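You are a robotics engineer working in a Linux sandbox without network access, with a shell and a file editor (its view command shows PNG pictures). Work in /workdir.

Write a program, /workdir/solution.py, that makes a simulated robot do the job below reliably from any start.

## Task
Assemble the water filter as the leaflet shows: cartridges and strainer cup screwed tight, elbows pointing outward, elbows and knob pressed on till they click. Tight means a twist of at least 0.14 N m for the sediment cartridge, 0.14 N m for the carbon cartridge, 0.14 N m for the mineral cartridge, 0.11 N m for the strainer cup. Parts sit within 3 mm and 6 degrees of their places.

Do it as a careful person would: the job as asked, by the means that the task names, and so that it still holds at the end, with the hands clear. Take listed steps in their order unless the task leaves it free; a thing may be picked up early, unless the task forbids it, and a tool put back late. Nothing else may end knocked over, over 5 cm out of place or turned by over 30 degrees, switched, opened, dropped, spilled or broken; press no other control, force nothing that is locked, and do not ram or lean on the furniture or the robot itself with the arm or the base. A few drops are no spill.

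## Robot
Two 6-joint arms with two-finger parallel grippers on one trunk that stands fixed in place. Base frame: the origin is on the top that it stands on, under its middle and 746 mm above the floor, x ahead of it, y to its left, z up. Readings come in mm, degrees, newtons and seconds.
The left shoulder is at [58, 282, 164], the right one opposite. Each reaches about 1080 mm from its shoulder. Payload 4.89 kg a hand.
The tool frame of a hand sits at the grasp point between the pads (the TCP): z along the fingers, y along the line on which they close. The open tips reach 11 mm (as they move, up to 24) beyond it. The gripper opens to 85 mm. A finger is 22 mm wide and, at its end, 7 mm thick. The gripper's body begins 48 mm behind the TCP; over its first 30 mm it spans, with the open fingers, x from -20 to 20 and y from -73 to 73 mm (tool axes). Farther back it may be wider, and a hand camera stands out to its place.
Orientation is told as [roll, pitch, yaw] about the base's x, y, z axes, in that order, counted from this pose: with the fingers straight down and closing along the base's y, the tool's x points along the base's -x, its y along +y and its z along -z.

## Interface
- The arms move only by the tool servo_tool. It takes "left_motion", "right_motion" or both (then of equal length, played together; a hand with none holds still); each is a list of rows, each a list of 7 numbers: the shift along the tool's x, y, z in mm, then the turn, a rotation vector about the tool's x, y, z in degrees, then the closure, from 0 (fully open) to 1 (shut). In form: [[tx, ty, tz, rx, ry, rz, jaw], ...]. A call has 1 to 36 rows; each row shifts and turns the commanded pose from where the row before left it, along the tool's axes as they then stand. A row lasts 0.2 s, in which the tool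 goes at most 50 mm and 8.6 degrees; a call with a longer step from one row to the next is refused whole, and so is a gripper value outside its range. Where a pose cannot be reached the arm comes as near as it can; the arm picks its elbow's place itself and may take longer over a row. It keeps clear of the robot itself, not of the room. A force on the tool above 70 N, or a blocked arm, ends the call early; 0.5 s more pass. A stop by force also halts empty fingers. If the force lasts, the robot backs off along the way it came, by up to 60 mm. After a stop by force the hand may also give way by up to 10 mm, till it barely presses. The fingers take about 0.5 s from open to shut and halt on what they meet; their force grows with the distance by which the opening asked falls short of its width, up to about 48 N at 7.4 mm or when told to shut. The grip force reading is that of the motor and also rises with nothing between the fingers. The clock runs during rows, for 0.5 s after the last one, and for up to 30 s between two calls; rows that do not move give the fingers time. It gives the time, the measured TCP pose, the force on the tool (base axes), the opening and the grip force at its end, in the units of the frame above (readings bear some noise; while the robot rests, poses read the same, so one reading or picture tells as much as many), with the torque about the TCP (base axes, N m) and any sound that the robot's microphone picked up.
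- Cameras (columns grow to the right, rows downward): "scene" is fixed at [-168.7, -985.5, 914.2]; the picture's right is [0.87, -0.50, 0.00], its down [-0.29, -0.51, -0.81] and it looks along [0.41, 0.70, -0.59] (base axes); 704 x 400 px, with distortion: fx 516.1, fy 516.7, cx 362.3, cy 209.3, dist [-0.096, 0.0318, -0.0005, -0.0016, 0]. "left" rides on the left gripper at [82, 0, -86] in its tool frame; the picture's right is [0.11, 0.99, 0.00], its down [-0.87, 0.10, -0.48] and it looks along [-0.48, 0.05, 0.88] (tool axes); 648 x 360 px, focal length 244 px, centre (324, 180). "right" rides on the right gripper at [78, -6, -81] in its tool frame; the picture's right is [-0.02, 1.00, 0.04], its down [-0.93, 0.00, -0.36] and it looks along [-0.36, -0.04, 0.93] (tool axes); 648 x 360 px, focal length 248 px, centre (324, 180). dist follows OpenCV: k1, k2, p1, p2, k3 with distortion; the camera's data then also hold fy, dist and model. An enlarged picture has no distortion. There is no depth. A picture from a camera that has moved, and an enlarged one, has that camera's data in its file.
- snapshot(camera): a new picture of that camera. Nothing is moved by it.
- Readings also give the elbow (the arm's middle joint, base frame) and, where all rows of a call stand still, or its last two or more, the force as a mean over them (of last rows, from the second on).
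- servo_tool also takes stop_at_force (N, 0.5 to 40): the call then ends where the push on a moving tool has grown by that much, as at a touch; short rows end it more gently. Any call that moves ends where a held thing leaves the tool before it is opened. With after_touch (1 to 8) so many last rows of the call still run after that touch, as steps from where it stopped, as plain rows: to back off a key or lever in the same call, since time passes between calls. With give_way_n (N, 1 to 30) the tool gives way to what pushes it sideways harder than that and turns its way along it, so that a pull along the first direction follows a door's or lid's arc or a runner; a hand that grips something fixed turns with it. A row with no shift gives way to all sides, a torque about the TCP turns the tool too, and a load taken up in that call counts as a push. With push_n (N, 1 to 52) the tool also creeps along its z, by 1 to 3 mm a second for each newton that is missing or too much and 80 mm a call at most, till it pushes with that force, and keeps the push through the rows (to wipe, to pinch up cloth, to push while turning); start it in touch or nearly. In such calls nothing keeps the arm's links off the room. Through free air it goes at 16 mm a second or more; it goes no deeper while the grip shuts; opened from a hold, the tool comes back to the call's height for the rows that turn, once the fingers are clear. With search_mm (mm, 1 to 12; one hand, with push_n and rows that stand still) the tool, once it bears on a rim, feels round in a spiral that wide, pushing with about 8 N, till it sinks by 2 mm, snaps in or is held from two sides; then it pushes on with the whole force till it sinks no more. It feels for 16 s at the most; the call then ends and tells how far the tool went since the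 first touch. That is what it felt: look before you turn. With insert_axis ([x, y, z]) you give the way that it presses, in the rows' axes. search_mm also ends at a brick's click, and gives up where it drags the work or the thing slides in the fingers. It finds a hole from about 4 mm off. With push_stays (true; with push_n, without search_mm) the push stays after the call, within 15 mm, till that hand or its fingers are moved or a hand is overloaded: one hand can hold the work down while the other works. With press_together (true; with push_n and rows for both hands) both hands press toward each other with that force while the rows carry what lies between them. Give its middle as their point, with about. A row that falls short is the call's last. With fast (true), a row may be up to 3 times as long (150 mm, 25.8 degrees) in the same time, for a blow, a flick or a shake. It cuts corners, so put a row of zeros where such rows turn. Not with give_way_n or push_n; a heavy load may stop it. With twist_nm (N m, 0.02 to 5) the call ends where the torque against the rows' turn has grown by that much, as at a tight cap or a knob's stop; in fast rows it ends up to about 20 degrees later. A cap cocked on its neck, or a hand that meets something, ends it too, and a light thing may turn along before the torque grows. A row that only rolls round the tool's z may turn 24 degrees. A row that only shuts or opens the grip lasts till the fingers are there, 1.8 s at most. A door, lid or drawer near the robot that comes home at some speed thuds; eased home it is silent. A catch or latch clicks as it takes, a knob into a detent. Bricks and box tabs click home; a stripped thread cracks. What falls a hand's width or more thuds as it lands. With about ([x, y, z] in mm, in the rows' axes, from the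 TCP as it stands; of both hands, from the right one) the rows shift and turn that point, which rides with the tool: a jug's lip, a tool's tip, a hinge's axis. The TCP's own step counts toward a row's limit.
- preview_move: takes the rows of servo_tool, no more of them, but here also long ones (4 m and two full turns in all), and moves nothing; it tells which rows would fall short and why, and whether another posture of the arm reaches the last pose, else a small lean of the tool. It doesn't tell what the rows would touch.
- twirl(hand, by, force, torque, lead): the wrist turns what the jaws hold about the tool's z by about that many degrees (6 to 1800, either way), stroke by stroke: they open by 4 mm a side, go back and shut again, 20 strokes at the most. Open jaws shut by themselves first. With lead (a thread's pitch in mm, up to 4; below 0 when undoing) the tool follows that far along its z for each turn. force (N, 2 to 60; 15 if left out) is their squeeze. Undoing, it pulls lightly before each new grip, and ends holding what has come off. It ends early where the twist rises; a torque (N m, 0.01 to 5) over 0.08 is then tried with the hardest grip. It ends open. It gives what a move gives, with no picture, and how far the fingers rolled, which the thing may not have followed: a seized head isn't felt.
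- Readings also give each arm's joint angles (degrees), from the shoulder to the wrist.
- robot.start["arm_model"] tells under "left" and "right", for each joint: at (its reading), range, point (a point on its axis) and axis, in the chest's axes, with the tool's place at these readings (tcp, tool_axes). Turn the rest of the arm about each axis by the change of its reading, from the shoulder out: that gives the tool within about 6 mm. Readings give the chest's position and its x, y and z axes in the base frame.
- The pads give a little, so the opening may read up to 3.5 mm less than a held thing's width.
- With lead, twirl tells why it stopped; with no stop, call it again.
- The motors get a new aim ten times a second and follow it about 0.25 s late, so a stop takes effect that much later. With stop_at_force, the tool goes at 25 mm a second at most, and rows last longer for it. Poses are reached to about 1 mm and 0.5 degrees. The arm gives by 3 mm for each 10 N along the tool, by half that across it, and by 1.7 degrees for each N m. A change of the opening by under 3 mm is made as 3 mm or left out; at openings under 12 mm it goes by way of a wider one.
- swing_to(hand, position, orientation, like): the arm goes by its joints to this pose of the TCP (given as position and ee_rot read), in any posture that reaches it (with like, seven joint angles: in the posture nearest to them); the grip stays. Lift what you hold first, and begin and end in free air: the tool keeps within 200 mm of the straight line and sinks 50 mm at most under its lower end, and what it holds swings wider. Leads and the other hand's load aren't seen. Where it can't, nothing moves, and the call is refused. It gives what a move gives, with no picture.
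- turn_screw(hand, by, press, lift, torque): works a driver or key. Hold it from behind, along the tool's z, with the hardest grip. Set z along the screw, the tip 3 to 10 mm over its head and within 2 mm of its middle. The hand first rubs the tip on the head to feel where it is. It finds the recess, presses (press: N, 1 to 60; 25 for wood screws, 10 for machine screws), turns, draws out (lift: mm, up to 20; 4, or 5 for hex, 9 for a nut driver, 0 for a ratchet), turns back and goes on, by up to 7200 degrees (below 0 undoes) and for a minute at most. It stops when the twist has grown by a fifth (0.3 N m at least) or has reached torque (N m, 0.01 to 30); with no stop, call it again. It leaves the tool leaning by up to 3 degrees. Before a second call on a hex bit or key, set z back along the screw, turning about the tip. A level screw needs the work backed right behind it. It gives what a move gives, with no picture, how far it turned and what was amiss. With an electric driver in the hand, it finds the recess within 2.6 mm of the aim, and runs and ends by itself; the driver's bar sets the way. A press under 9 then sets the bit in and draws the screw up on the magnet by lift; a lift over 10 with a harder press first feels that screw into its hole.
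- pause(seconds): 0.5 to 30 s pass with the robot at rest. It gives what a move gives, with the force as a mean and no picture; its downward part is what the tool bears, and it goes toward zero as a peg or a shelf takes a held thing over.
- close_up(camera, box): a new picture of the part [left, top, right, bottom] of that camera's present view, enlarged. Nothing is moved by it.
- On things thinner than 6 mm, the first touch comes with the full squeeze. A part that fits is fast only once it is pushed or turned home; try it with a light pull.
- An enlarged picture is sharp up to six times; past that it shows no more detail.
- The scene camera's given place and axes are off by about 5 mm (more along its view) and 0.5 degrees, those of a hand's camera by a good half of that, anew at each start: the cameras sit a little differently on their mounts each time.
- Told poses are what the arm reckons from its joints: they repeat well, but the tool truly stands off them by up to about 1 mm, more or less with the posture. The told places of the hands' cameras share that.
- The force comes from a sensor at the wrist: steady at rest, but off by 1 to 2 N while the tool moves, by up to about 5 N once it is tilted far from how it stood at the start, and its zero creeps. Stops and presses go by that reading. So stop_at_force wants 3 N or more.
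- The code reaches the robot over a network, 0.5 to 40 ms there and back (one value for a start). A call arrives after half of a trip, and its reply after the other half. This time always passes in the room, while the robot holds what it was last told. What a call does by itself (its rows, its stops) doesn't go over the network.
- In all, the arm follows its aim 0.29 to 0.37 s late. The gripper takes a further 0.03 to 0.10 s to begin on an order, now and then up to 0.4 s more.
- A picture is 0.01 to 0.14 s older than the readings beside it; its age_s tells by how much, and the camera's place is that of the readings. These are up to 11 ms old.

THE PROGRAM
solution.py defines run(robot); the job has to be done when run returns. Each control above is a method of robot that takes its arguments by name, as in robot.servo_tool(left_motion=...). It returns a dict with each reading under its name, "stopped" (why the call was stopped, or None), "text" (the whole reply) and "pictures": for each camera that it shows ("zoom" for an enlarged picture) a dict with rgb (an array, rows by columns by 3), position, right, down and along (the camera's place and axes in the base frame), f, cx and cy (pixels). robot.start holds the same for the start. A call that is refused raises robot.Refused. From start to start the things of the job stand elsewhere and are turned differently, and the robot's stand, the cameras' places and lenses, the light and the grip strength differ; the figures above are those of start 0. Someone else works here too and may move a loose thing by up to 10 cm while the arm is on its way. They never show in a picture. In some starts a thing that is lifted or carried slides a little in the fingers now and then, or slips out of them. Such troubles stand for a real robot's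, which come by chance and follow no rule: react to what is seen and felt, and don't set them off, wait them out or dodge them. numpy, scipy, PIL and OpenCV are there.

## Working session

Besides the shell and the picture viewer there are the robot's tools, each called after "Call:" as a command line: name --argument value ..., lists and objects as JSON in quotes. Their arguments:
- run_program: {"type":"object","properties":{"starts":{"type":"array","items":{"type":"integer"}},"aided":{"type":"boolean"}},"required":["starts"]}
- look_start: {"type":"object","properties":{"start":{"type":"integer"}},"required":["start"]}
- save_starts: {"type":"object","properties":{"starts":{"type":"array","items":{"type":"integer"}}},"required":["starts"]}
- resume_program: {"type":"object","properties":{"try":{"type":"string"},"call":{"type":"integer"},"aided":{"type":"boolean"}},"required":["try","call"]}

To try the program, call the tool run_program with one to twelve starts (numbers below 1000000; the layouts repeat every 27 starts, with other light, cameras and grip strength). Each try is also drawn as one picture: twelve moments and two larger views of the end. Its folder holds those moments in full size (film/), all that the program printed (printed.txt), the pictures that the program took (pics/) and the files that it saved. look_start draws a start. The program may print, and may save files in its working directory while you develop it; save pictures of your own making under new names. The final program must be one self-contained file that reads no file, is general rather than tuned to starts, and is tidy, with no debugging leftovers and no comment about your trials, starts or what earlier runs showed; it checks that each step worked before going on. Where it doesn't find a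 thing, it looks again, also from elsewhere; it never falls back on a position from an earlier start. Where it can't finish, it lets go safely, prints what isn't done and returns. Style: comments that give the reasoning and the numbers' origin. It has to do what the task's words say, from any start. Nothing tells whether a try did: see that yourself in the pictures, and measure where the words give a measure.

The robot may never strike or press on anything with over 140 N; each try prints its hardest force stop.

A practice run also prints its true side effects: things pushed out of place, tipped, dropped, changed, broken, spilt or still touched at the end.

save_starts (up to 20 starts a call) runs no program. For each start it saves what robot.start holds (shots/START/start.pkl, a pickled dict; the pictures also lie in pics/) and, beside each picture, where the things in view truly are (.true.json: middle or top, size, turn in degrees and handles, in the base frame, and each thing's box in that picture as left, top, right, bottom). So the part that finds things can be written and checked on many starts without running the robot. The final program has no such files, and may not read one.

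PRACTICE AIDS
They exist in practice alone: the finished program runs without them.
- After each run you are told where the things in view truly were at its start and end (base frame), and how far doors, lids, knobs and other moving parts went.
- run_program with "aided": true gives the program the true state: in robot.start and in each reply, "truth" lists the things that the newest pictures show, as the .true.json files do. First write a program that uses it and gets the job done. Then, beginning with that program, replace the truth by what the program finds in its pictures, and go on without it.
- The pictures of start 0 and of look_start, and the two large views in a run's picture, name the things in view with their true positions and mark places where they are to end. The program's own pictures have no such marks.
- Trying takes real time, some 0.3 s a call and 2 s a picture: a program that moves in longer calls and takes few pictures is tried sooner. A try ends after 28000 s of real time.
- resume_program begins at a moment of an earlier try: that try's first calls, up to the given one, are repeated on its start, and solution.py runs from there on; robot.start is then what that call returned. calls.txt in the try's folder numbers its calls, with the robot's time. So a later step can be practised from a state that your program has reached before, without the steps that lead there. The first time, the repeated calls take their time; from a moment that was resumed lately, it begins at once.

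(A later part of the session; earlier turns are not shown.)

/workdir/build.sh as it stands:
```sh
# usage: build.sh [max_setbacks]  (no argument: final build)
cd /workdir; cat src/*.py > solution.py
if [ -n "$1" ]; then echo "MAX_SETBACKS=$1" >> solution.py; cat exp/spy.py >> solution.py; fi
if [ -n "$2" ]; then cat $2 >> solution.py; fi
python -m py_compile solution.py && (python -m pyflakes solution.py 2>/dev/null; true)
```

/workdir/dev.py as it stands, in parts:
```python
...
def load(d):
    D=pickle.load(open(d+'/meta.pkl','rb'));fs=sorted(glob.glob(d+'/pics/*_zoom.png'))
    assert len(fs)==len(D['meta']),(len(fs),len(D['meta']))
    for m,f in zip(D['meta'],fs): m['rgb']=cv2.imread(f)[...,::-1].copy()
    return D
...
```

Call:
run_program --starts '[271,418,408,413,270,272,415,24]' --aided true

```text
start 271: the program ran to its end; ended at 1831 s after 1129 calls; force stops 0; side effects: none; picture: runs/041_start271/film.png
truly, at the start (base frame, mm): filter manifold middle [212.0, -68.0, 25.0], turned 178.0 degrees; mesh strainer middle [291.0, -269.0, 25.0], turned -180.0 degrees; sediment cartridge middle [228.0, 225.0, 67.0], turned 131.0 degrees; carbon cartridge middle [330.0, 246.0, 34.0], turned -116.0 degrees; mineral cartridge middle [151.0, 177.0, 33.0], turned 153.0 degrees; strainer cup middle [259.0, -217.0, 26.0], turned -165.0 degrees; red elbow middle [163.0, -205.0, 19.0], turned -153.0 degrees; blue elbow middle [363.0, -279.0, 10.0], turned 148.0 degrees; flow knob middle [160.0, -327.0, 22.0], turned 80.0 degrees; water filter leaflet middle [524.0, 0.0, 131.0], turned -96.0 degrees
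truly, at the end (base frame, mm): filter manifold middle [208.0, -91.0, 25.0], turned -172.0 degrees; mesh strainer middle [240.0, -41.0, 52.0], turned -172.0 degrees; sediment cartridge middle [296.0, -109.0, 97.0], turned 37.0 degrees; carbon cartridge middle [212.0, -121.0, 97.0], turned 2.0 degrees; mineral cartridge middle [127.0, -132.0, 97.0], turned -73.0 degrees; strainer cup middle [240.0, -42.0, 58.0], turned -27.0 degrees; red elbow middle [315.0, -31.0, 59.0], turned -172.0 degrees; blue elbow middle [88.0, -62.0, 59.0], turned -172.0 degrees; flow knob middle [164.0, -52.0, 52.0], turned 75.0 degrees
The filter is assembled.

start 418: the program ran to its end; ended at 1335 s after 764 calls; force stops 0; side effects: none; picture: runs/041_start418/film.png
truly, at the start (base frame, mm): filter manifold middle [289.0, -14.0, 15.0], turned -101.0 degrees; mesh strainer middle [354.0, -266.0, 15.0], turned -139.0 degrees; sediment cartridge middle [457.0, 246.0, 14.0], turned 4.0 degrees; carbon cartridge middle [361.0, 163.0, 23.0], turned 59.0 degrees; mineral cartridge middle [135.0, 164.0, 14.0], turned -60.0 degrees; strainer cup middle [279.0, -210.0, 15.0], turned 9.0 degrees; red elbow middle [204.0, -156.0, 1.0], turned -110.0 degrees; blue elbow middle [379.0, -293.0, 9.0], turned -162.0 degrees; flow knob middle [239.0, -283.0, 12.0], turned -159.0 degrees; water filter leaflet middle [583.0, 52.0, 123.0], turned -90.0 degrees; fittings board middle [287.0, -277.0, -1.0], turned -90.0 degrees; cartridge board middle [281.0, 196.0, -1.0], turned -96.0 degrees
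truly, at the end (base frame, mm): filter manifold middle [289.0, -13.0, 15.0], turned -101.0 degrees; mesh strainer middle [256.0, 29.0, 39.0], turned -87.0 degrees; sediment cartridge middle [330.0, 58.0, 80.0], turned 160.0 degrees; carbon cartridge middle [316.0, -18.0, 80.0], turned -45.0 degrees; mineral cartridge middle [302.0, -94.0, 80.0], turned 144.0 degrees; strainer cup middle [256.0, 29.0, 44.0], turned -26.0 degrees; red elbow middle [268.0, 97.0, 45.0], turned -100.0 degrees; blue elbow middle [230.0, -108.0, 45.0], turned -101.0 degrees; flow knob middle [243.0, -40.0, 39.0], turned -130.0 degrees
The filter is assembled.

start 408: the program ran to its end; ended at 3363 s after 2054 calls; force stops 0; side effects: none; picture: runs/041_start408/film.png
truly, at the start (base frame, mm): filter manifold middle [290.0, 2.0, 20.0], turned 81.0 degrees; mesh strainer middle [276.0, -278.0, 20.0], turned 119.0 degrees; sediment cartridge middle [174.0, 224.0, 28.0], turned 76.0 degrees; carbon cartridge middle [274.0, 297.0, 28.0], turned 103.0 degrees; mineral cartridge middle [390.0, 217.0, 28.0], turned 179.0 degrees; strainer cup middle [223.0, -161.0, 21.0], turned -17.0 degrees; red elbow middle [280.0, -225.0, 14.0], turned -125.0 degrees; blue elbow middle [357.0, -281.0, 6.0], turned 16.0 degrees; water filter leaflet middle [539.0, 48.0, 128.0], turned -97.0 degrees; fittings board middle [217.0, -222.0, 4.0], turned -97.0 degrees
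truly, at the end (base frame, mm): filter manifold middle [289.0, 3.0, 20.0], turned 81.0 degrees; sediment cartridge middle [249.0, -72.0, 87.0], turned 134.0 degrees; carbon cartridge middle [261.0, 7.0, 87.0], turned 151.0 degrees; mineral cartridge middle [273.0, 86.0, 87.0], turned 158.0 degrees; strainer cup middle [325.0, -39.0, 50.0], turned -129.0 degrees; red elbow middle [240.0, -139.0, 8.0], turned 73.0 degrees; blue elbow middle [357.0, -281.0, 6.0], turned 16.0 degrees; flow knob middle [136.0, -278.0, 17.0], turned 165.0 degrees
Not done: red elbow, blue elbow, flow knob.

start 413: the program ran to its end; ended at 1843 s after 1096 calls; force stops 0; side effects: none; picture: runs/041_start413/film.png
truly, at the start (base frame, mm): filter manifold middle [275.0, 138.0, 16.0], turned 180.0 degrees; mesh strainer middle [432.0, -131.0, 7.0], turned -142.0 degrees; sediment cartridge middle [324.0, 385.0, 24.0], turned -125.0 degrees; carbon cartridge middle [437.0, 288.0, 15.0], turned -157.0 degrees; mineral cartridge middle [224.0, 314.0, 23.0], turned 24.0 degrees; strainer cup middle [344.0, -25.0, 8.0], turned 1.0 degrees; red elbow middle [396.0, -202.0, 3.0], turned -67.0 degrees; blue elbow middle [324.0, -91.0, 10.0], turned -162.0 degrees; flow knob middle [251.0, -185.0, 13.0], turned 113.0 degrees; water filter leaflet middle [580.0, 94.0, 124.0], turned -94.0 degrees; fittings board middle [276.0, -146.0, 0.0], turned -93.0 degrees; cartridge board middle [328.0, 352.0, 0.0], turned -85.0 degrees
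truly, at the end (base frame, mm): filter manifold middle [276.0, 136.0, 16.0], turned 180.0 degrees; mesh strainer middle [311.0, 177.0, 41.0], turned -112.0 degrees; sediment cartridge middle [354.0, 108.0, 82.0], turned 114.0 degrees; carbon cartridge middle [275.0, 109.0, 82.0], turned 93.0 degrees; mineral cartridge middle [197.0, 109.0, 82.0], turned 67.0 degrees; strainer cup middle [311.0, 177.0, 46.0], turned 136.0 degrees; blue elbow middle [170.0, 178.0, 47.0], turned 180.0 degrees; flow knob middle [240.0, 178.0, 41.0], turned 146.0 degrees
The filter is assembled.

start 270: the program ran to its end; ended at 1353 s after 793 calls; force stops 0; side effects: none; picture: runs/041_start270/film.png
truly, at the start (base frame, mm): filter manifold middle [309.0, -2.0, 20.0], turned -70.0 degrees; mesh strainer middle [475.0, -176.0, 11.0], turned 179.0 degrees; sediment cartridge middle [324.0, 240.0, 28.0], turned 23.0 degrees; carbon cartridge middle [422.0, 214.0, 28.0], turned -57.0 degrees; mineral cartridge middle [220.0, 213.0, 61.0], turned -12.0 degrees; strainer cup middle [299.0, -188.0, 21.0], turned 100.0 degrees; red elbow middle [465.0, -276.0, 5.0], turned -78.0 degrees; blue elbow middle [396.0, -221.0, 14.0], turned 94.0 degrees; flow knob middle [247.0, -242.0, 17.0], turned 75.0 degrees; water filter leaflet middle [591.0, 4.0, 127.0], turned -86.0 degrees; cartridge board middle [305.0, 219.0, 3.0], turned -86.0 degrees; fittings board middle [330.0, -255.0, 3.0], turned -86.0 degrees
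truly, at the end (base frame, mm): filter manifold middle [309.0, -1.0, 20.0], turned -70.0 degrees; mesh strainer middle [254.0, 19.0, 46.0], turned -143.0 degrees; sediment cartridge middle [307.0, 86.0, 90.0], turned 140.0 degrees; carbon cartridge middle [336.0, 9.0, 90.0], turned 147.0 degrees; mineral cartridge middle [364.0, -69.0, 90.0], turned -161.0 degrees; strainer cup middle [255.0, 19.0, 52.0], turned -163.0 degrees; red elbow middle [229.0, 88.0, 53.0], turned -70.0 degrees; blue elbow middle [306.0, -121.0, 53.0], turned -68.0 degrees; flow knob middle [281.0, -52.0, 46.0], turned 65.0 degrees
The filter is assembled.

start 272: the program ran to its end; ended at 1273 s after 732 calls; force stops 0; side effects: none; picture: runs/041_start272/film.png
truly, at the start (base frame, mm): filter manifold middle [250.0, 117.0, 22.0], turned 3.0 degrees; mesh strainer middle [295.0, -39.0, 22.0], turned -8.0 degrees; sediment cartridge middle [259.0, 354.0, 60.0], turned 87.0 degrees; carbon cartridge middle [410.0, 252.0, 20.0], turned -51.0 degrees; mineral cartridge middle [179.0, 290.0, 27.0], turned -43.0 degrees; strainer cup middle [368.0, -37.0, 22.0], turned -62.0 degrees; red elbow middle [448.0, -101.0, 7.0], turned 82.0 degrees; blue elbow middle [421.0, -177.0, 7.0], turned -122.0 degrees; flow knob middle [287.0, -172.0, 19.0], turned 26.0 degrees; water filter leaflet middle [571.0, 147.0, 129.0], turned -83.0 degrees; fittings board middle [303.0, -104.0, 5.0], turned -78.0 degrees; cartridge board middle [259.0, 354.0, 5.0], turned -90.0 degrees
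truly, at the end (base frame, mm): filter manifold middle [248.0, 118.0, 22.0], turned 3.0 degrees; mesh strainer middle [215.0, 74.0, 46.0], turned 17.0 degrees; sediment cartridge middle [168.0, 141.0, 88.0], turned -31.0 degrees; carbon cartridge middle [247.0, 145.0, 88.0], turned 176.0 degrees; mineral cartridge middle [326.0, 150.0, 88.0], turned -17.0 degrees; strainer cup middle [215.0, 74.0, 52.0], turned 162.0 degrees; blue elbow middle [357.0, 82.0, 53.0], turned 4.0 degrees; flow knob middle [287.0, 78.0, 47.0], turned 49.0 degrees
The filter is assembled.

start 415: the program ran to its end; ended at 1715 s after 964 calls; force stops 0; side effects: none; picture: runs/041_start415/film.png
truly, at the start (base frame, mm): filter manifold middle [282.0, 137.0, 20.0], turned 177.0 degrees; mesh strainer middle [339.0, -82.0, 20.0], turned -44.0 degrees; sediment cartridge middle [252.0, 353.0, 57.0], turned 61.0 degrees; carbon cartridge middle [368.0, 272.0, 20.0], turned -58.0 degrees; mineral cartridge middle [171.0, 312.0, 28.0], turned 41.0 degrees; strainer cup middle [431.0, -83.0, 17.0], turned 51.0 degrees; red elbow middle [265.0, -76.0, 15.0], turned 77.0 degrees; blue elbow middle [426.0, -149.0, 12.0], turned 2.0 degrees; flow knob middle [300.0, -143.0, 18.0], turned -126.0 degrees; water filter leaflet middle [555.0, 154.0, 130.0], turned -86.0 degrees; cartridge board middle [252.0, 353.0, 5.0], turned -75.0 degrees
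truly, at the end (base frame, mm): filter manifold middle [282.0, 137.0, 20.0], turned 177.0 degrees; mesh strainer middle [317.0, 173.0, 44.0], turned -16.0 degrees; sediment cartridge middle [355.0, 107.0, 83.0], turned -27.0 degrees; carbon cartridge middle [281.0, 111.0, 83.0], turned 44.0 degrees; mineral cartridge middle [206.0, 114.0, 83.0], turned -143.0 degrees; strainer cup middle [317.0, 174.0, 48.0], turned -49.0 degrees; blue elbow middle [184.0, 180.0, 49.0], turned 178.0 degrees; flow knob middle [250.0, 177.0, 44.0], turned -91.0 degrees
The filter is assembled.

start 24: the program ran to its end; ended at 1244 s after 718 calls; force stops 0; side effects: none; picture: runs/041_start24/film.png
truly, at the start (base frame, mm): filter manifold middle [299.0, 83.0, 23.0], turned -84.0 degrees; mesh strainer middle [257.0, -82.0, 14.0], turned -15.0 degrees; sediment cartridge middle [377.0, 366.0, 31.0], turned 59.0 degrees; carbon cartridge middle [361.0, 245.0, 22.0], turned -107.0 degrees; mineral cartridge middle [273.0, 354.0, 31.0], turned -138.0 degrees; strainer cup middle [352.0, -145.0, 24.0], turned 24.0 degrees; red elbow middle [251.0, -130.0, 19.0], turned 126.0 degrees; blue elbow middle [414.0, -81.0, 13.0], turned -163.0 degrees; flow knob middle [249.0, -206.0, 20.0], turned 44.0 degrees; water filter leaflet middle [586.0, 128.0, 131.0], turned -84.0 degrees; fittings board middle [329.0, -169.0, 7.0], turned -86.0 degrees; cartridge board middle [269.0, 312.0, 7.0], turned -81.0 degrees
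truly, at the end (base frame, mm): filter manifold middle [298.0, 84.0, 23.0], turned -84.0 degrees; mesh strainer middle [252.0, 114.0, 48.0], turned 52.0 degrees; sediment cartridge middle [317.0, 167.0, 91.0], turned 118.0 degrees; carbon cartridge middle [326.0, 87.0, 91.0], turned 136.0 degrees; mineral cartridge middle [335.0, 7.0, 91.0], turned -5.0 degrees; strainer cup middle [252.0, 115.0, 54.0], turned 87.0 degrees; red elbow middle [244.0, 186.0, 55.0], turned -84.0 degrees; blue elbow middle [268.0, -28.0, 55.0], turned -83.0 degrees; flow knob middle [260.0, 43.0, 49.0], turned 82.0 degrees
The filter is assembled.
```

```bash
cd /workdir && sh build.sh; for d in runs/041_*; do echo $d; grep -E '^(!!|END)' $d/log.txt | cut -c1-110; done
```

```text
runs/041_start24
!! 1243.9 #718 The filter is assembled.
END 1243.9 real 1819 setbacks 0
runs/041_start270
!! 1144.5 #636 Setback: the blue elbow is not where it was thought to be.
!! 1352.6 #793 The filter is assembled.
END 1352.6 real 1983 setbacks 1
runs/041_start271
!! 670.0 #395 Setback: the carbon cartridge sits 2.6 mm high and 0 degrees off.
!! 974.5 #583 Setback: the mineral cartridge sits 2.4 mm high and 0 degrees off.
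!! 1126.0 #696 Setback: the mesh strainer sits 2.2 mm high and 0 degrees off.
!! 1831.3 #1129 The filter is assembled.
END 1831.3 real 2637 setbacks 3
runs/041_start272
!! 1272.5 #732 The filter is assembled.
END 1272.5 real 1809 setbacks 0
runs/041_start408
!! 319.9 #219 Setback: stopped in row 3 (left hand): the force on the tool changed by as much as was asked; th
!! 687.1 #414 Setback: the carbon cartridge is not where it was thought to be.
!! 1168.9 #659 Setback: stopped in row 31 (right hand): the held thing left the tool; the commanded pose is no
!! 1509.9 #853 Setback: stopped in row 9 (left hand): the held thing left the tool; the commanded pose is now 
!! 2135.7 #1276 Setback: no hand gets at the red elbow.
!! 2226.9 #1337 Setback: no hand gets at the red elbow.
!! 2656.7 #1622 Setback: no hand gets at the red elbow.
!! 3008.1 #1832 Setback: no hand gets at the red elbow.
!! 3232.8 #1973 Setback: no hand gets at the red elbow.
!! 3363.3 #2054 Not done: red elbow, blue elbow, flow knob.
END 3363.3 real 4970 setbacks 9
runs/041_start413
!! 361.1 #245 Setback: the sediment cartridge does not go onto its port.
!! 1181.8 #674 Setback: stopped in row 12 (left hand): the held thing left the tool; the commanded pose is now
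!! 1438.9 #840 Setback: the red elbow is not where it was thought to be.
!! 1842.6 #1096 The filter is assembled.
END 1842.6 real 2582 setbacks 3
runs/041_start415
!! 739.6 #393 Setback: stopped in row 4 (left hand): the held thing left the tool; the commanded pose is now t
!! 1586.1 #853 Setback: stopped in row 8 (right hand): the held thing left the tool; the commanded pose is now
!! 1715.1 #964 The filter is assembled.
END 1715.1 real 2344 setbacks 2
runs/041_start418
!! 1334.6 #764 The filter is assembled.
END 1334.6 real 1924 setbacks 0
```

```bash
cd /workdir && grep -E '^(!!|MOVE|SURVEY)|close red|inspect red|NOROUTE' runs/041_start408/log.txt | cut -c1-150 | uniq -c | cut -c6-
```

```text
 1 SURVEY 6.9 #4 q v-1
 1   close red  [277.8 -229.7 15.9] lean95.0 ERR[0.9 -0.3 1.3] 1.0 w317 q0.45 v40
 1 MOVE 263 #193 sediment cartridge left 0 put [252.7 145.2 19.5] lean 90 slant 15>15 w48.2/60.2
 1 !! 319.9 #219 Setback: stopped in row 3 (left hand): the force on the tool changed by as much as was asked; the commanded pose now lies on the row's l
 1 SURVEY 322.0 #220 q v48
 1 MOVE 407 #288 sediment cartridge left 0 put [160.5 122.1 19.5] lean 90 slant 10>22 w48.2/60.2
 1 MOVE 461 #307 sediment cartridge left 0 put [200.0 160.0 -4.9] lean 0 slant 45>45 w48.8/60.8
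 1 MOVE 474 #313 sediment cartridge left 0 put [200.0 160.0 -4.9] lean 0 slant 45>45 w48.8/60.8
 1 MOVE 506 #331 sediment cartridge left 0 mount slant 0>0 w48.8/60.8
 1 MOVE 630 #384 carbon cartridge left 0 put [169.0 114.9 19.5] lean 90 slant 22>22 w48.2/60.2
 1 MOVE 647 #390 carbon cartridge left 0 put [169.1 114.8 19.5] lean 90 slant 22>22 w48.2/60.2
 1 MOVE 678 #408 carbon cartridge left 0 put [200.0 160.0 -4.9] lean 0 slant 53>37 w48.8/60.8
 1 !! 687.1 #414 Setback: the carbon cartridge is not where it was thought to be.
 1 SURVEY 689.7 #415 q-0.10 v75
 1 MOVE 765 #474 carbon cartridge left 0 put [200.0 160.0 -4.9] lean 0 slant 52>37 w48.8/60.8
 1 MOVE 814 #493 carbon cartridge left 0 mount slant 0>0 w48.8/60.8
 1 MOVE 934 #544 mineral cartridge left 0 put [324.9 238.9 5.1] lean 0 slant 45>45 w48.8/60.8
 1 MOVE 972 #563 mineral cartridge left 0 mount slant 0>0 w48.8/60.8
 1 MOVE 1094 #617 mesh strainer left 0 mount slant 0>0 w13.9/25.9
 1 MOVE 1128 #644 strainer cup right 0 put [340.0 -420.0 -4.9] lean 0 slant 39>52 w31.8/43.8
 1 !! 1168.9 #659 Setback: stopped in row 31 (right hand): the held thing left the tool; the commanded pose is now the measured one.
 1 SURVEY 1170.6 #660 q v105
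 1 MOVE 1246 #719 strainer cup right 0 put [360.0 -460.0 -4.9] lean 0 slant 47>45 w31.8/43.8
 1 MOVE 1303 #736 strainer cup right 0 mount slant 0>0 w31.8/43.8
 1 MOVE 1474 #838 red elbow left 0 put [325.2 238.4 5.1] lean 0 slant 27>68 w33.9/45.9
 1   inspect red  [276.0 -228.3 15.9] lean93.3 ERR[-1.0 1.1 1.4] -0.7 q0.32 v125
 1 !! 1509.9 #853 Setback: stopped in row 9 (left hand): the held thing left the tool; the commanded pose is now the measured one.
 1 SURVEY 1509.9 #853 q v125
 1   close red  [320.3 -145.8 6.1] lean93.0 ERR[0.6 -0.2 -0.0] -1.0 w311 q0.44 v135
 1 MOVE 1574 #912 red elbow right 0 slide [314.0 -148.1 7.0] lean 93 slant 0>0 w0.0/0.0
 1   inspect red  [320.0 -145.8 6.1] lean92.4 ERR[0.3 -0.2 0.0] -1.6 q0.45 v136
 1 SURVEY 1615.8 #925 q v136
 1   close red  [300.1 -142.7 6.1] lean92.6 ERR[1.0 -0.3 0.8] -0.4 w302 q0.44 v146
 1 MOVE 1686 #984 red elbow right 0 slide [293.6 -146.4 7.0] lean 93 slant 0>0 w0.0/0.0
 1   inspect red  [300.7 -142.0 6.1] lean93.3 ERR[1.6 0.5 0.7] 0.3 q0.40 v147
 1 SURVEY 1724.5 #997 q v147
 1   close red  [281.3 -139.5 6.1] lean92.3 ERR[1.3 -0.2 0.7] -0.7 w298 q0.43 v157
 1 MOVE 1795 #1056 red elbow right 0 slide [254.8 -143.0 6.9] lean 92 slant 25>25 w0.0/0.0
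 1   inspect red  [281.2 -139.1 6.1] lean93.3 ERR[1.2 0.3 0.6] 0.3 q0.42 v158
 1 SURVEY 1835.7 #1069 q v158
 1   close red  [284.2 -140.8 6.1] lean92.5 ERR[1.3 -0.3 -0.1] -0.5 w310 q0.45 v168
 1 MOVE 1906 #1130 red elbow right 0 slide [277.8 -143.7 6.9] lean 93 slant 0>0 w0.0/0.0
 1   inspect red  [284.4 -140.0 6.1] lean93.2 ERR[1.5 0.4 -0.2] 0.2 q0.39 v169
 1 SURVEY 1946.2 #1143 q v169
 1   close red  [264.9 -137.4 6.1] lean92.2 ERR[0.7 -0.1 0.5] -0.8 w279 q0.40 v179
 1 MOVE 2019 #1204 red elbow right 0 slide [271.3 -141.7 6.8] lean 92 slant 0>0 w0.0/0.0
 1   inspect red  [264.9 -137.8 6.1] lean92.4 ERR[0.7 -0.5 0.5] -0.6 q0.44 v180
 1 SURVEY 2062.1 #1217 q v180
 1   close red  [259.0 -136.6 6.1] lean92.3 ERR[0.8 -0.3 0.5] -0.7 w300 q0.44 v190
 1 !! 2135.7 #1276 Setback: no hand gets at the red elbow.
 1 SURVEY 2135.7 #1276 q v190
 1   close red  [259.1 -136.4 6.1] lean92.4 ERR[0.9 -0.1 0.5] -0.6 w296 q0.43 v200
 1 !! 2226.9 #1337 Setback: no hand gets at the red elbow.
 1 SURVEY 2226.9 #1337 q v200
 1   close red  [259.2 -136.5 6.1] lean92.4 ERR[1.0 -0.1 0.5] -0.6 w294 q0.43 v210
 1 MOVE 2318 #1398 red elbow right 35 slide [252.6 -140.8 6.9] lean 92 slant 25>25 w0.0/0.0
 1   inspect red  [259.2 -136.0 6.1] lean93.1 ERR[0.9 0.3 0.4] 0.1 q0.43 v211
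 1 SURVEY 2362.5 #1413 q v211
 1   close red  [252.1 -135.9 6.2] lean91.8 ERR[0.8 0.5 0.6] -1.2 w293 q0.43 v221
 1 MOVE 2434 #1474 red elbow right 0 slide [245.4 -140.6 6.8] lean 92 slant 25>25 w0.0/0.0
 1   inspect red  [252.3 -135.8 6.2] lean93.0 ERR[0.9 0.5 0.4] -0.0 q0.42 v222
 1 SURVEY 2473.2 #1487 q v222
 1   close red  [252.0 -135.8 6.1] lean92.0 ERR[0.7 0.6 0.5] -1.0 w281 q0.41 v232
 1 MOVE 2545 #1548 red elbow right 0 slide [245.3 -140.6 6.8] lean 92 slant 25>25 w0.0/0.0
 1   inspect red  [252.1 -135.5 6.1] lean92.9 ERR[0.6 0.8 0.2] -0.1 q0.44 v233
 1 SURVEY 2583.6 #1561 q v233
 1   close red  [251.8 -135.8 6.1] lean92.2 ERR[1.5 0.5 0.5] 0.2 w291 q0.43 v243
 1 !! 2656.7 #1622 Setback: no hand gets at the red elbow.
 1 SURVEY 2656.7 #1622 q v243
 1   close red  [251.6 -136.1 6.1] lean92.2 ERR[1.3 0.3 0.5] 0.2 w284 q0.42 v253
 1 MOVE 2745 #1681 red elbow left 35 slide [257.9 -140.9 6.9] lean 92 slant 25>25 w0.0/0.0
 1   inspect red  [251.5 -135.6 6.1] lean93.0 ERR[1.0 0.7 0.2] 1.0 q0.38 v254
 1 SURVEY 2793.2 #1696 q v254
 1   close red  [250.2 -135.8 6.2] lean91.9 ERR[0.9 0.6 0.6] -0.1 w281 q0.42 v264
 1 MOVE 2868 #1755 red elbow right 0 slide [243.4 -140.8 6.8] lean 92 slant 25>25 w0.0/0.0
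 1   inspect red  [250.5 -135.1 6.1] lean93.0 ERR[1.0 1.2 0.2] 1.0 q0.43 v265
 1 SURVEY 2908.8 #1768 q v265
 1   close red  [242.5 -134.6 6.1] lean92.0 ERR[1.2 0.8 0.5] 0.0 w303 q0.41 v275
 1 MOVE 2984 #1827 red elbow right 0 slide [235.8 -139.4 6.8] lean 92 slant 25>25 w0.0/0.0
 1   inspect red  [242.7 -134.0 6.2] lean92.8 ERR[1.2 1.2 0.1] 0.8 q0.45 v276
 1 !! 3008.1 #1832 Setback: no hand gets at the red elbow.
 1 SURVEY 3014.8 #1833 q v276
 1   close red  [242.4 -134.6 6.2] lean91.6 ERR[1.1 0.8 0.5] -0.4 w313 q0.42 v286
 1 MOVE 3090 #1894 red elbow left 0 slide [235.7 -139.4 6.7] lean 92 slant 25>25 w0.0/0.0
 1   inspect red  [242.6 -135.1 6.2] lean92.3 ERR[1.1 0.3 0.4] 0.3 q0.37 v287
 1 SURVEY 3139.2 #1909 q v287
 1   close red  [241.8 -134.6 6.3] lean89.9 ERR[0.5 -0.3 0.5] -0.1 w316 q0.42 v297
 1 MOVE 3209 #1968 red elbow right 0 slide [248.0 -139.9 6.3] lean 90 slant 25>25 w0.0/0.0
 1   inspect red  [242.6 -134.2 6.4] lean90.8 ERR[1.0 -0.0 0.1] 0.8 q0.46 v298
 1 !! 3232.8 #1973 Setback: no hand gets at the red elbow.
 1 SURVEY 3239.7 #1974 q v298
 1   close red  [241.9 -134.4 6.4] lean89.8 ERR[0.5 -0.1 0.5] -0.2 w309 q0.41 v308
 1 MOVE 3313 #2035 red elbow right 35 slide [248.0 -139.7 6.3] lean 90 slant 25>25 w0.0/0.0
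 1   inspect red  [242.3 -134.0 6.4] lean91.0 ERR[0.8 0.2 0.3] 1.0 q0.45 v309
 1 !! 3363.3 #2054 Not done: red elbow, blue elbow, flow knob.
```

View /workdir/runs/041_start408/film.png

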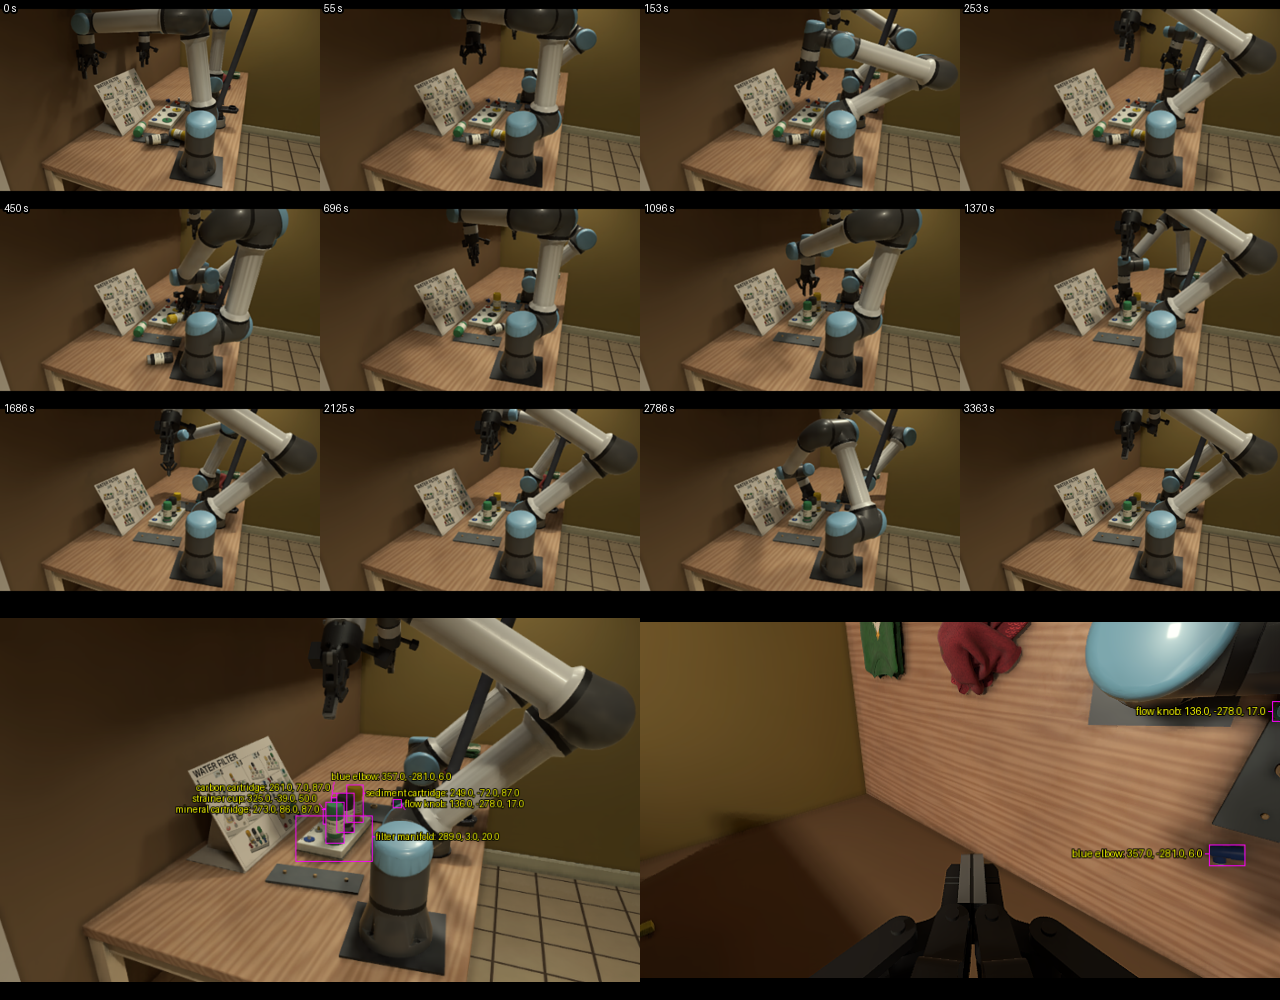

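```bash
cd /workdir && cat > t36.py <<'EOF'
import sys,json,glob,numpy as np,cv2
run=sys.argv[1];cx,cy,half=map(float,sys.argv[2:5]);groups=[tuple(map(int,a.split('-'))) for a in sys.argv[5:]]
calls=[l.split() for l in open(f'runs/{run}/calls.txt')]
cl=[int(c[0]) for c in calls if c[3].startswith('close')]
files=sorted(glob.glob(f'runs/{run}/pics/*zoom*.json'),key=lambda f:int(f.split('/')[-1].split('_')[0]))
outs=[]
for a,b in groups:
    ys,xs=np.meshgrid(np.linspace(cy+half,cy-half,420),np.linspace(cx+half,cx-half,420));P=np.stack([xs,ys,0*xs+5],-1)
    out=np.zeros(P.shape,np.uint8)
    for n,f in zip(cl,files):
        if a<=n<=b:
            c=json.load(open(f));im=cv2.imread(glob.glob(f[:-5]+'.[pj][np]g')[0])
            d=P-c['position'];z=d@c['along'];u=(d@c['right'])/z*c['f']+c['cx'];v=(d@c['down'])/z*c['f']+c['cy']
            ok=(z>0)&(u>=0)&(v>=0)&(u<im.shape[1]-1)&(v<im.shape[0]-1)
            out[ok]=cv2.remap(im,u.astype('f4'),v.astype('f4'),1)[ok]
    outs.append((255*(out/255)**.6).astype('u1'))
cv2.imwrite('/tmp/o.png',np.hstack(outs))
EOF
awk '($1>875 && $1<913)||($1>1235&&$1<1277)' runs/041_start408/calls.txt | awk '{printf "%s%s ", $1,substr($4,1,1)} END{print ""}'; cat why.py; cat drop.py
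```

```text
876c 877c 878c 879c 880p 881s 882p 883s 884c 885c 886c 887c 888p 889s 890c 891c 892c 893c 894c 895c 896p 897s 898c 899c 900c 901c 902c 903c 904p 905s 906c 907p 908s 909c 910p 911s 912c 1236c 1237c 1238p 1239s 1240c 1241c 1242c 1243c 1244c 1245c 1246p 1247s 1248p 1249s 1250c 1251c 1252c 1253c 1254p 1255s 1256c 1257c 1258c 1259c 1260p 1261s 1262c 1263c 1264c 1265c 1266c 1267c 1268p 1269s 1270c 1271p 1272s 1273c 1274p 1275s 1276c 
from drop import *
for a in sys.argv[1:]:
    T,p,z=case(int(a));P=Planner(T,lens,p);t=T.things[p];print(a,p.name,'lean %.0f'%t.lean())
    for m,s in ALLOWANCES[1:3]:
        for lean in(0,90):
            G_=list(slanted_grips(t,s,lean));row=[]
            for st in P.stances[:2]:
                tk=list(P.takes(t,G_,st,m));pl=[(g,next(P.placings(t,st,g,lean),None)) for g in tk[:15]];pl=[x for x in pl if x[1] is not None]
                row.append((len(tk),len(pl),sum(P.leads_on(squared(t.moved_to(f)),lean) for g,f in pl[:3])))
            print(' ',m,lean,len(G_),row)
# drop.py first last : each case = one part dropped near its seat with the earlier ones mounted
from fake import *
import fake
def case(n):
    d=np.random.default_rng(n);T=table(str(d.integers(27)));k=n%8;p=PARTS[k]
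    if not leaves_room(T,lens,T.things[MANIFOLD].frame,3):
        m=next(manifold_slides(T,lens));T.note(T.things[MANIFOLD].moved_to(m.goal))
    T.mounted=list(PARTS[:k]);t=T.things[p];T.note(t);R=p.rests()
    while True:
        turn=R[d.integers(len(R))];xy=T.seated(p).middle()+d.uniform(0,170)*rot(Z,d.uniform(0,360))[0]
        on=lambda b:Obstacles(T.things[b].solids()[:1]).distances([[*xy[:2],T.height()+5]])[0,0]<0
        z=DECK+2.1 if on(MANIFOLD) else 10*any(map(on,BOARDS))
        m=t.moved_to(shifted(t.resting(turn),[*xy[:2],T.height()+z*T.scale()]))
        if Obstacles(T.solids(p)+mast()+feet()+T.walls()).distances(np.r_[m.surface()+Z,[m.middle()]]).min()>0: T.note(m);return T,p,z
class Stop(Exception): pass
def pr(x): out('<%s>'%x);raise Stop
S.print=pr
if __name__=='__main__':
  for n in (range(*map(int,sys.argv[1].split('-'))) if '-' in sys.argv[1] else map(int,sys.argv[1:])):
    T,p,z=case(n);R=Robot();F=Fitter(R);F.table.__dict__=T.__dict__;G['p']=None
    out('%d %s z%d'%(n,T.things[p].middle()[:2].round().astype(int),z));G['t']=t0=time.process_time()
    try:
        for _ in range(9):
            F.advance(p,0)
            if p in F.table.mounted: out(' ok');break
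        else: out(' LOOP')
    except Setback as e: out(' FAIL '+p.name[:4])
    out(' %.0fs\n'%(time.process_time()-t0))
```

```bash
cd /workdir && python t36.py 041_start408 290 -140 130 890-895 898-903 1262-1267; grep -n -A14 "^MOVE 1574" runs/041_start408/log.txt | cut -c1-170
```

```text
588:MOVE 1574 #912 red elbow right 0 slide [314.0 -148.1 7.0] lean 93 slant 0>0 w0.0/0.0
589-    #913 1591 r n2 [375.0 -292.6 209.3] [-4.6 30.2 -83.6] F[-1.7 -2.6 0.0] Mz-0.17 w0.0/46 
590-    #915 1594 r n13 [353.3 -152.5 190.8] [0.3 0.3 0.1] F[-0.9 -0.1 -0.4] Mz0.00 w0.0/46 
591-    #916 1599 r n12 stop=8.0 [353.3 -152.3 97.1] [0.3 0.3 0.0] F[-0.5 0.0 -0.1] Mz0.02 w0.0/46 
592-  inspect red  [320.0 -145.8 6.1] lean92.4 ERR[0.3 -0.2 0.0] -1.6 q0.45 v136
593-    #918 1600 r n3 [355.3 -153.1 86.2] [-0.3 0.6 -0.5] F[-0.8 0.2 -0.2] Mz0.00 w0.0/46 
594-    #919 1604 r n16 stop=8.0 [354.1 -153.4 31.4] [-0.3 0.7 -0.5] F[-1.0 0.1 0.1] Mz0.02 w0.0/46 
595-    #920 1605 r n2 [354.1 -153.4 31.5] [-0.3 0.6 -0.5] F[-0.9 0.6 0.3] Mz0.02 w0.0/46 
596-    #921 1609 r n15 stop=8.0 [330.3 -153.3 31.7] [-0.1 0.1 0.0] F[-0.8 0.3 -0.1] Mz0.01 w0.0/46 
597-    #922 1610 r n3 stop=8.0 [329.2 -152.5 31.5] [0.0 -0.4 0.0] F[-0.7 -0.2 -0.1] Mz0.01 w0.0/46 
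598-    #923 1611 r n2 [329.2 -152.5 31.5] [0.0 -0.4 0.0] F[-0.7 -0.2 0.1] Mz0.00 w0.0/46 
599-    #924 1614 r n8 [328.5 -152.8 96.2] [0.0 -0.3 0.0] F[-0.5 0.2 -0.6] Mz-0.01 w0.0/46 
600-    #925 1616 r n8 [328.3 -153.0 200.7] [0.0 -0.3 0.0] F[-0.8 0.3 -0.5] Mz-0.02 w0.0/46 
601-SURVEY 1615.8 #925 q v136
602-    #927 1620 r n16 [200.7 -435.1 469.7] [-37.9 -0.1 0.1] F[0.0 2.7 -1.5] Mz0.01 w0.0/46 
```

View /tmp/o.png

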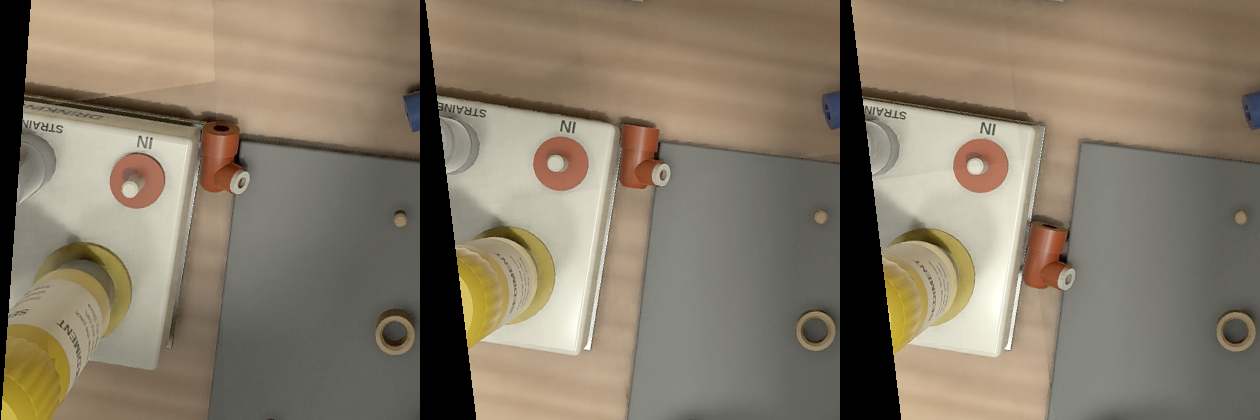

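```bash
cd /workdir && sed -n '/^MOVE 263 /,/^!! 319/p' runs/041_start408/log.txt | cut -c1-140 | tail -16; echo; sed -n '/^MOVE 647 /,/^MOVE 765/p' runs/041_start408/log.txt | grep -v '^    #4[1-7]' | grep -v search | cut -c1-140 | tail -16; echo; grep -B16 '^!! 361' runs/041_start413/log.txt | cut -c1-190
```

```text
    #202 295 l n3 [190.5 219.5 91.3] [0.0 16.3 -15.7] F[0.9 0.5 1.2] Mz0.06 w60.4/0 
    #203 299 l n16 stop=8.0 [175.8 224.3 38.8] [0.0 16.3 -15.7] F[1.2 0.4 0.9] Mz0.08 w60.4/0 
    #204 300 l n2 [175.4 224.1 39.0] [-0.1 16.6 -15.7] F[0.8 0.3 1.0] Mz0.09 w47.5/57 
    #205 303 l n8 stop=8.0 [175.3 224.5 69.0] [-0.1 16.5 -15.7] F[1.1 0.2 -1.3] Mz0.07 w47.5/56 
    #207 304 l n4 [202.1 158.8 58.4] [0.0 15.5 -15.8] F[1.2 0.6 -1.3] Mz0.07 w47.5/57 
    #208 305 l n2 stop=8.0 [202.0 159.1 58.8] [-0.2 15.4 -15.8] F[1.2 0.4 -0.9] Mz0.08 w47.5/57 
  hold sedi [200.7 159.7 48.6] lean93.3 ERR[0.7 -0.3 0.6] 2.3 d[0.3 0.6 -2.9][1.4 -3.6 0.1] q0.27,0.33 v48
    #211 307 l n4 stop=8.0 [202.3 158.7 56.9] [0.5 15.9 -15.6] F[1.1 0.2 -0.6] Mz0.07 w47.5/56 : F
    #212 309 l n6 [201.8 159.1 86.6] [0.5 15.8 -15.6] F[1.0 0.5 -1.3] Mz0.08 w47.5/56 
    #214 310 l n4 [175.7 223.3 69.2] [1.4 20.3 -15.6] F[1.5 0.2 -1.0] Mz0.09 w47.5/57 
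    #215 311 l n2 stop=8.0 [175.7 223.4 69.8] [1.4 20.3 -15.6] F[1.7 0.3 -1.1] Mz0.10 w47.5/56 
    #216 313 l n5 stop=8.0 [175.3 223.4 59.1] [1.4 20.3 -15.6] F[1.4 0.4 -0.8] Mz0.10 w47.5/56 
    #217 316 l n18 stop=4.0 [175.6 224.1 40.9] [1.4 20.2 -15.6] F[2.0 0.8 0.8] Mz0.13 w47.5/57 : F
    #218 318 l n2 [175.5 224.1 40.9] [1.4 20.2 -15.6] F[1.5 0.6 0.6] Mz0.10 w60.4/0 
    #219 320 l n8 [196.3 216.2 101.4] [1.4 20.2 -15.5] F[1.1 0.5 0.6] Mz0.08 w60.4/0 
!! 319.9 #219 Setback: stopped in row 3 (left hand): the force on the tool changed by as much as was asked; the commanded pose now lies on t

    #398 661 l n2 [247.1 444.6 31.5] [-0.4 -21.8 -154.6] F[1.9 -0.9 1.5] Mz-0.01 w47.5/57 
    #399 664 l n8 stop=8.0 [246.7 444.1 61.4] [-0.4 -21.8 -154.6] F[2.2 -0.7 -1.2] Mz-0.03 w47.5/56 
    #401 669 l n21 [185.4 136.5 62.0] [-0.8 -22.2 56.0] F[0.0 1.3 -1.5] Mz-0.04 w47.5/56 
    #402 670 l n2 stop=8.0 [185.4 136.6 61.6] [-0.8 -22.3 55.8] F[0.2 1.5 -1.8] Mz-0.04 w47.5/56 
  hold carb [201.9 160.5 49.1] lean89.7 ERR[-0.1 0.5 0.1] -0.3 d[-0.6 -0.3 1.6][-1.1 -0.6 0.3] q0.36,0.36 v74
    #405 671 l n4 stop=8.0 [183.7 136.7 52.4] [-1.5 -22.2 56.1] F[0.1 1.4 -1.8] Mz-0.05 w47.5/57 
    #406 674 l n18 stop=4.0 [184.0 136.3 38.6] [-1.5 -22.2 56.1] F[0.4 1.3 -1.1] Mz-0.04 w47.5/56 : F
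    #407 676 l n2 [184.1 136.3 38.7] [-1.6 -22.3 56.1] F[0.5 1.2 0.3] Mz-0.04 w60.4/0 
    #408 678 l n8 [169.0 117.0 98.3] [-1.5 -22.2 56.1] F[0.2 1.6 -0.7] Mz-0.07 w60.4/0 
MOVE 678 #408 carbon cartridge left 0 put [200.0 160.0 -4.9] lean 0 slant 53>37 w48.8/60.8
    #409 680 l n2 [169.0 117.1 98.2] [-1.5 -22.2 56.1] F[0.3 1.5 -0.8] Mz-0.06 w60.4/0 
!! 687.1 #414 Setback: the carbon cartridge is not where it was thought to be.
SURVEY 689.7 #415 q-0.10 v75
  find_manifold mani [289.6 2.3 19.5] lean0.0 ERR[-0.4 0.3 0.1] yaw0.2 s0.995/0.996 q0.48 v76
  close carb [208.9 150.9 19.4] lean89.9 ERR[-0.1 -0.1 0.4] -0.1 w251 q0.29 v85
MOVE 765 #474 carbon cartridge left 0 put [200.0 160.0 -4.9] lean 0 slant 52>37 w48.8/60.8

    #226 335 l n2 stop=8.0 [354.5 109.1 176.4] [-0.3 0.0 -95.4] F[-0.2 1.4 -1.3] Mz0.01 w46.8/49 
  hold sedi [354.3 110.3 125.9] lean0.1 ERR[0.3 0.3 0.9] 0.1 d[0.1 0.2 0.3][0.0 -0.2 -0.0] q0.43,0.43 v50
  inspect mani [275.1 137.5 15.7] lean0.0 ERR[0.1 -0.5 0.6] yaw-0.4 s0.983/0.985 q0.51 v51
    #233 337 l n3 [354.1 108.5 172.7] [-0.3 0.0 -95.4] F[0.3 0.5 -1.3] Mz0.01 w46.8/48 
    #234 339 l n7 stop=8.0 [353.9 107.4 149.5] [-0.1 0.5 -95.9] F[-0.3 0.6 -1.3] Mz0.03 w46.3/47 
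    #235 340 l n16 stop=4.0 [353.9 107.4 146.6] [-0.1 0.3 -95.9] F[0.2 0.6 -2.7] Mz0.01 w46.3/47 : F
  offer above 14.1
    #236 343 l n10 push=8.0 [353.9 107.4 146.6] [-0.1 0.3 -95.9] F[-2.5 2.1 7.6] Mz0.01 w46.3/47 
    #237 346 l n2 push=8.0 sear=4 [353.4 107.6 146.6] [-0.1 0.3 -96.0] F[-0.8 0.8 0.3] Mz0.03 w46.3/48 : it sank and bears again, or is held from two sides the left tool went since the first
    #238 348 l n6 [353.9 107.4 176.7] [0.0 0.3 -96.0] F[0.3 0.4 -1.2] Mz-0.01 w46.3/47 
    #240 350 l n9 [365.8 365.2 175.8] [-0.2 0.2 -45.0] F[0.5 0.7 -1.2] Mz0.01 w46.3/47 
    #241 353 l n8 stop=8.0 [365.7 365.8 135.8] [-0.2 0.2 -45.1] F[0.0 -0.2 -1.4] Mz0.01 w46.3/47 
    #242 354 l n4 stop=8.0 [366.6 365.6 126.2] [-0.2 0.2 -45.1] F[0.3 -0.2 -1.8] Mz0.02 w46.3/47 
    #243 358 l n18 stop=4.0 [366.9 365.7 111.6] [-0.2 0.2 -45.1] F[0.1 0.8 0.4] Mz0.01 w46.3/48 : F
    #244 359 l n2 [366.9 365.7 111.6] [-0.2 0.2 -45.1] F[-0.4 0.9 0.3] Mz0.01 w54.5/0 
    #245 361 l n8 [366.1 365.3 176.3] [-0.2 0.2 -45.1] F[-0.1 0.1 -0.9] Mz0.00 w54.5/0 
!! 361.1 #245 Setback: the sediment cartridge does not go onto its port.
```

```bash
cd /workdir && grep -E '^(!!|MOVE)|calibrate|seat|inspect mani|find_mani' runs/041_start271/log.txt | cut -c1-125 | head -48
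```

```text
  find_manifold mani [215.9 -72.3 20.5] lean0.0 ERR[3.9 -4.3 -4.9] yaw0.0 s1.077/1.068 q0.51 v0
  calibrate mani [211.8 -68.1 25.5] lean0.0 ERR[-0.2 -0.1 0.3] yaw0.2 s1.068/1.068 q v7
  calibrate mani [212.7 -67.4 23.5] lean0.0 ERR[0.7 0.6 -1.7] yaw0.2 s1.067/1.068 q v19
MOVE 262 #196 manifold right 0 slide [209.1 -97.9 -2.7] lean 0 slant 0>0 w11.3/21.3
  inspect mani [212.1 -67.3 23.5] lean0.0 ERR[0.1 0.7 -1.7] yaw0.1 s1.067/1.068 q0.53 v47
  find_manifold mani [207.3 -94.2 23.5] lean0.0 ERR[0.3 -1.2 -1.7] yaw-0.3 s1.067/1.068 q0.50 v48
MOVE 406 #279 sediment cartridge left 0 mount slant 0>0 w52.3/64.3
  inspect mani [207.2 -92.9 23.5] lean0.0 ERR[0.2 0.1 -1.7] yaw-0.2 s1.067/1.068 q0.24 v60
  inspect mani [207.0 -92.5 23.5] lean0.0 ERR[0.0 0.5 -1.7] yaw0.1 s1.067/1.068 q0.22 v61
  seat sedi [295.8 -110.3 96.5] lean0.3 ERR[-0.2 0.7 -0.5] 0.3 misfit[0.2 1.0 0.3] q0.36 v62
MOVE 514 #323 carbon cartridge right 0 put [340.0 100.0 -2.7] lean 0 slant 23>67 w52.3/64.3
MOVE 561 #346 carbon cartridge left 0 mount slant 0>0 w52.3/64.3
  inspect mani [206.9 -92.4 23.5] lean0.0 ERR[-0.1 0.6 -1.7] yaw-0.0 s1.067/1.068 q0.24 v67
  inspect mani [207.8 -92.5 23.5] lean0.0 ERR[0.8 0.5 -1.7] yaw0.2 s1.067/1.068 q0.25 v68
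  seat carb [211.7 -122.5 98.1] lean0.1 ERR[0.7 0.5 1.1] 0.1 misfit[0.5 2.6 0.1] q0.46 v69
!! 670.0 #395 Setback: the carbon cartridge sits 2.6 mm high and 0 degrees off.
  find_manifold mani [206.8 -93.3 23.5] lean0.0 ERR[-0.2 -0.3 -1.7] yaw-0.2 s1.067/1.068 q0.36 v70
MOVE 744 #458 carbon cartridge right 0 mount slant 0>0 w52.3/64.3
  inspect mani [207.7 -92.4 23.5] lean0.0 ERR[0.7 0.6 -1.7] yaw-0.2 s1.067/1.068 q0.56 v81
  seat carb [211.7 -122.0 95.7] lean0.2 ERR[0.7 1.0 -1.3] 0.2 misfit[0.2 0.2 0.2] q0.43 v82
MOVE 778 #479 mineral cartridge left 0 put [200.0 80.0 -2.7] lean 0 slant 26>68 w52.0/64.0
MOVE 818 #501 mineral cartridge left 0 mount slant 0>0 w52.3/64.3
  inspect mani [206.6 -92.5 23.5] lean0.0 ERR[-0.4 0.5 -1.7] yaw-0.0 s1.067/1.068 q0.29 v87
  inspect mani [207.2 -92.1 23.5] lean0.0 ERR[0.2 -0.1 -1.7] yaw-0.3 s1.067/1.068 q0.32 v88
  seat mine [126.9 -133.1 97.9] lean0.2 ERR[-0.1 0.9 0.9] 0.2 misfit[0.1 2.4 0.2] q0.41 v89
!! 974.5 #583 Setback: the mineral cartridge sits 2.4 mm high and 0 degrees off.
  find_manifold mani [207.9 -93.0 23.5] lean0.0 ERR[0.9 -1.0 -1.7] yaw-0.3 s1.067/1.068 q0.30 v90
MOVE 1047 #646 mineral cartridge right 0 mount slant 0>0 w52.3/64.3
  inspect mani [208.0 -91.7 23.5] lean0.0 ERR[1.0 1.3 -1.7] yaw-0.3 s1.067/1.068 q0.54 v101
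  seat mine [127.3 -132.7 96.0] lean0.2 ERR[0.3 1.3 -1.0] 0.2 misfit[0.1 0.5 0.2] q0.43 v102
MOVE 1081 #667 mesh strainer left 0 mount slant 0>0 w14.9/26.9
  inspect mani [207.6 -92.3 23.5] lean0.0 ERR[0.6 0.7 -1.7] yaw-0.2 s1.067/1.068 q0.19 v105
  inspect mani [207.6 -92.5 23.5] lean0.0 ERR[0.6 0.5 -1.7] yaw-0.2 s1.067/1.068 q0.21 v106
  seat mesh [239.9 -42.7 52.9] lean2.2 ERR[0.9 0.3 0.9] 2.2 misfit[0.6 2.2 2.2] q0.40 v107
!! 1126.0 #696 Setback: the mesh strainer sits 2.2 mm high and 0 degrees off.
  find_manifold mani [207.2 -93.0 23.5] lean0.0 ERR[0.2 0.0 -1.7] yaw-0.3 s1.067/1.068 q0.30 v108
MOVE 1204 #762 mesh strainer right 0 mount slant 0>0 w14.9/26.9
  inspect mani [207.7 -92.1 23.5] lean0.0 ERR[0.7 0.9 -1.7] yaw-0.3 s1.067/1.068 q0.47 v119
  seat mesh [239.9 -42.4 51.2] lean1.9 ERR[0.9 0.6 -0.8] 1.9 misfit[0.5 0.5 1.9] q0.38 v120
MOVE 1226 #774 strainer cup left 35 put [200.0 80.0 -2.7] lean 0 slant 32>60 w35.9/47.9
MOVE 1280 #795 strainer cup left 0 mount slant 0>0 w34.1/46.1
  inspect mani [207.7 -92.5 23.5] lean0.0 ERR[0.7 0.5 -1.7] yaw-0.2 s1.067/1.068 q0.24 v124
  seat mesh [239.9 -42.8 52.1] lean1.5 ERR[0.9 0.2 0.1] 1.5 misfit[0.4 1.4 1.5] q0.40 v125
  inspect mani [207.6 -92.5 23.5] lean0.0 ERR[0.6 0.5 -1.7] yaw-0.2 s1.067/1.068 q0.19 v127
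  inspect mani [206.4 -91.5 23.5] lean0.0 ERR[-1.6 -0.5 -1.7] yaw0.1 s1.067/1.068 q0.20 v128
  seat stra [238.5 -41.5 57.4] lean2.6 ERR[-1.5 0.5 -0.6] 2.6 misfit[1.4 1.4 2.6] q0.17 v129
MOVE 1454 #901 red elbow right 0 put [349.3 -458.0 10.5] lean 94 slant 13>16 w23.9/31.9
MOVE 1494 #920 red elbow left 0 put [270.7 213.4 8.0] lean 0 slant 27>68 w36.3/48.3
```

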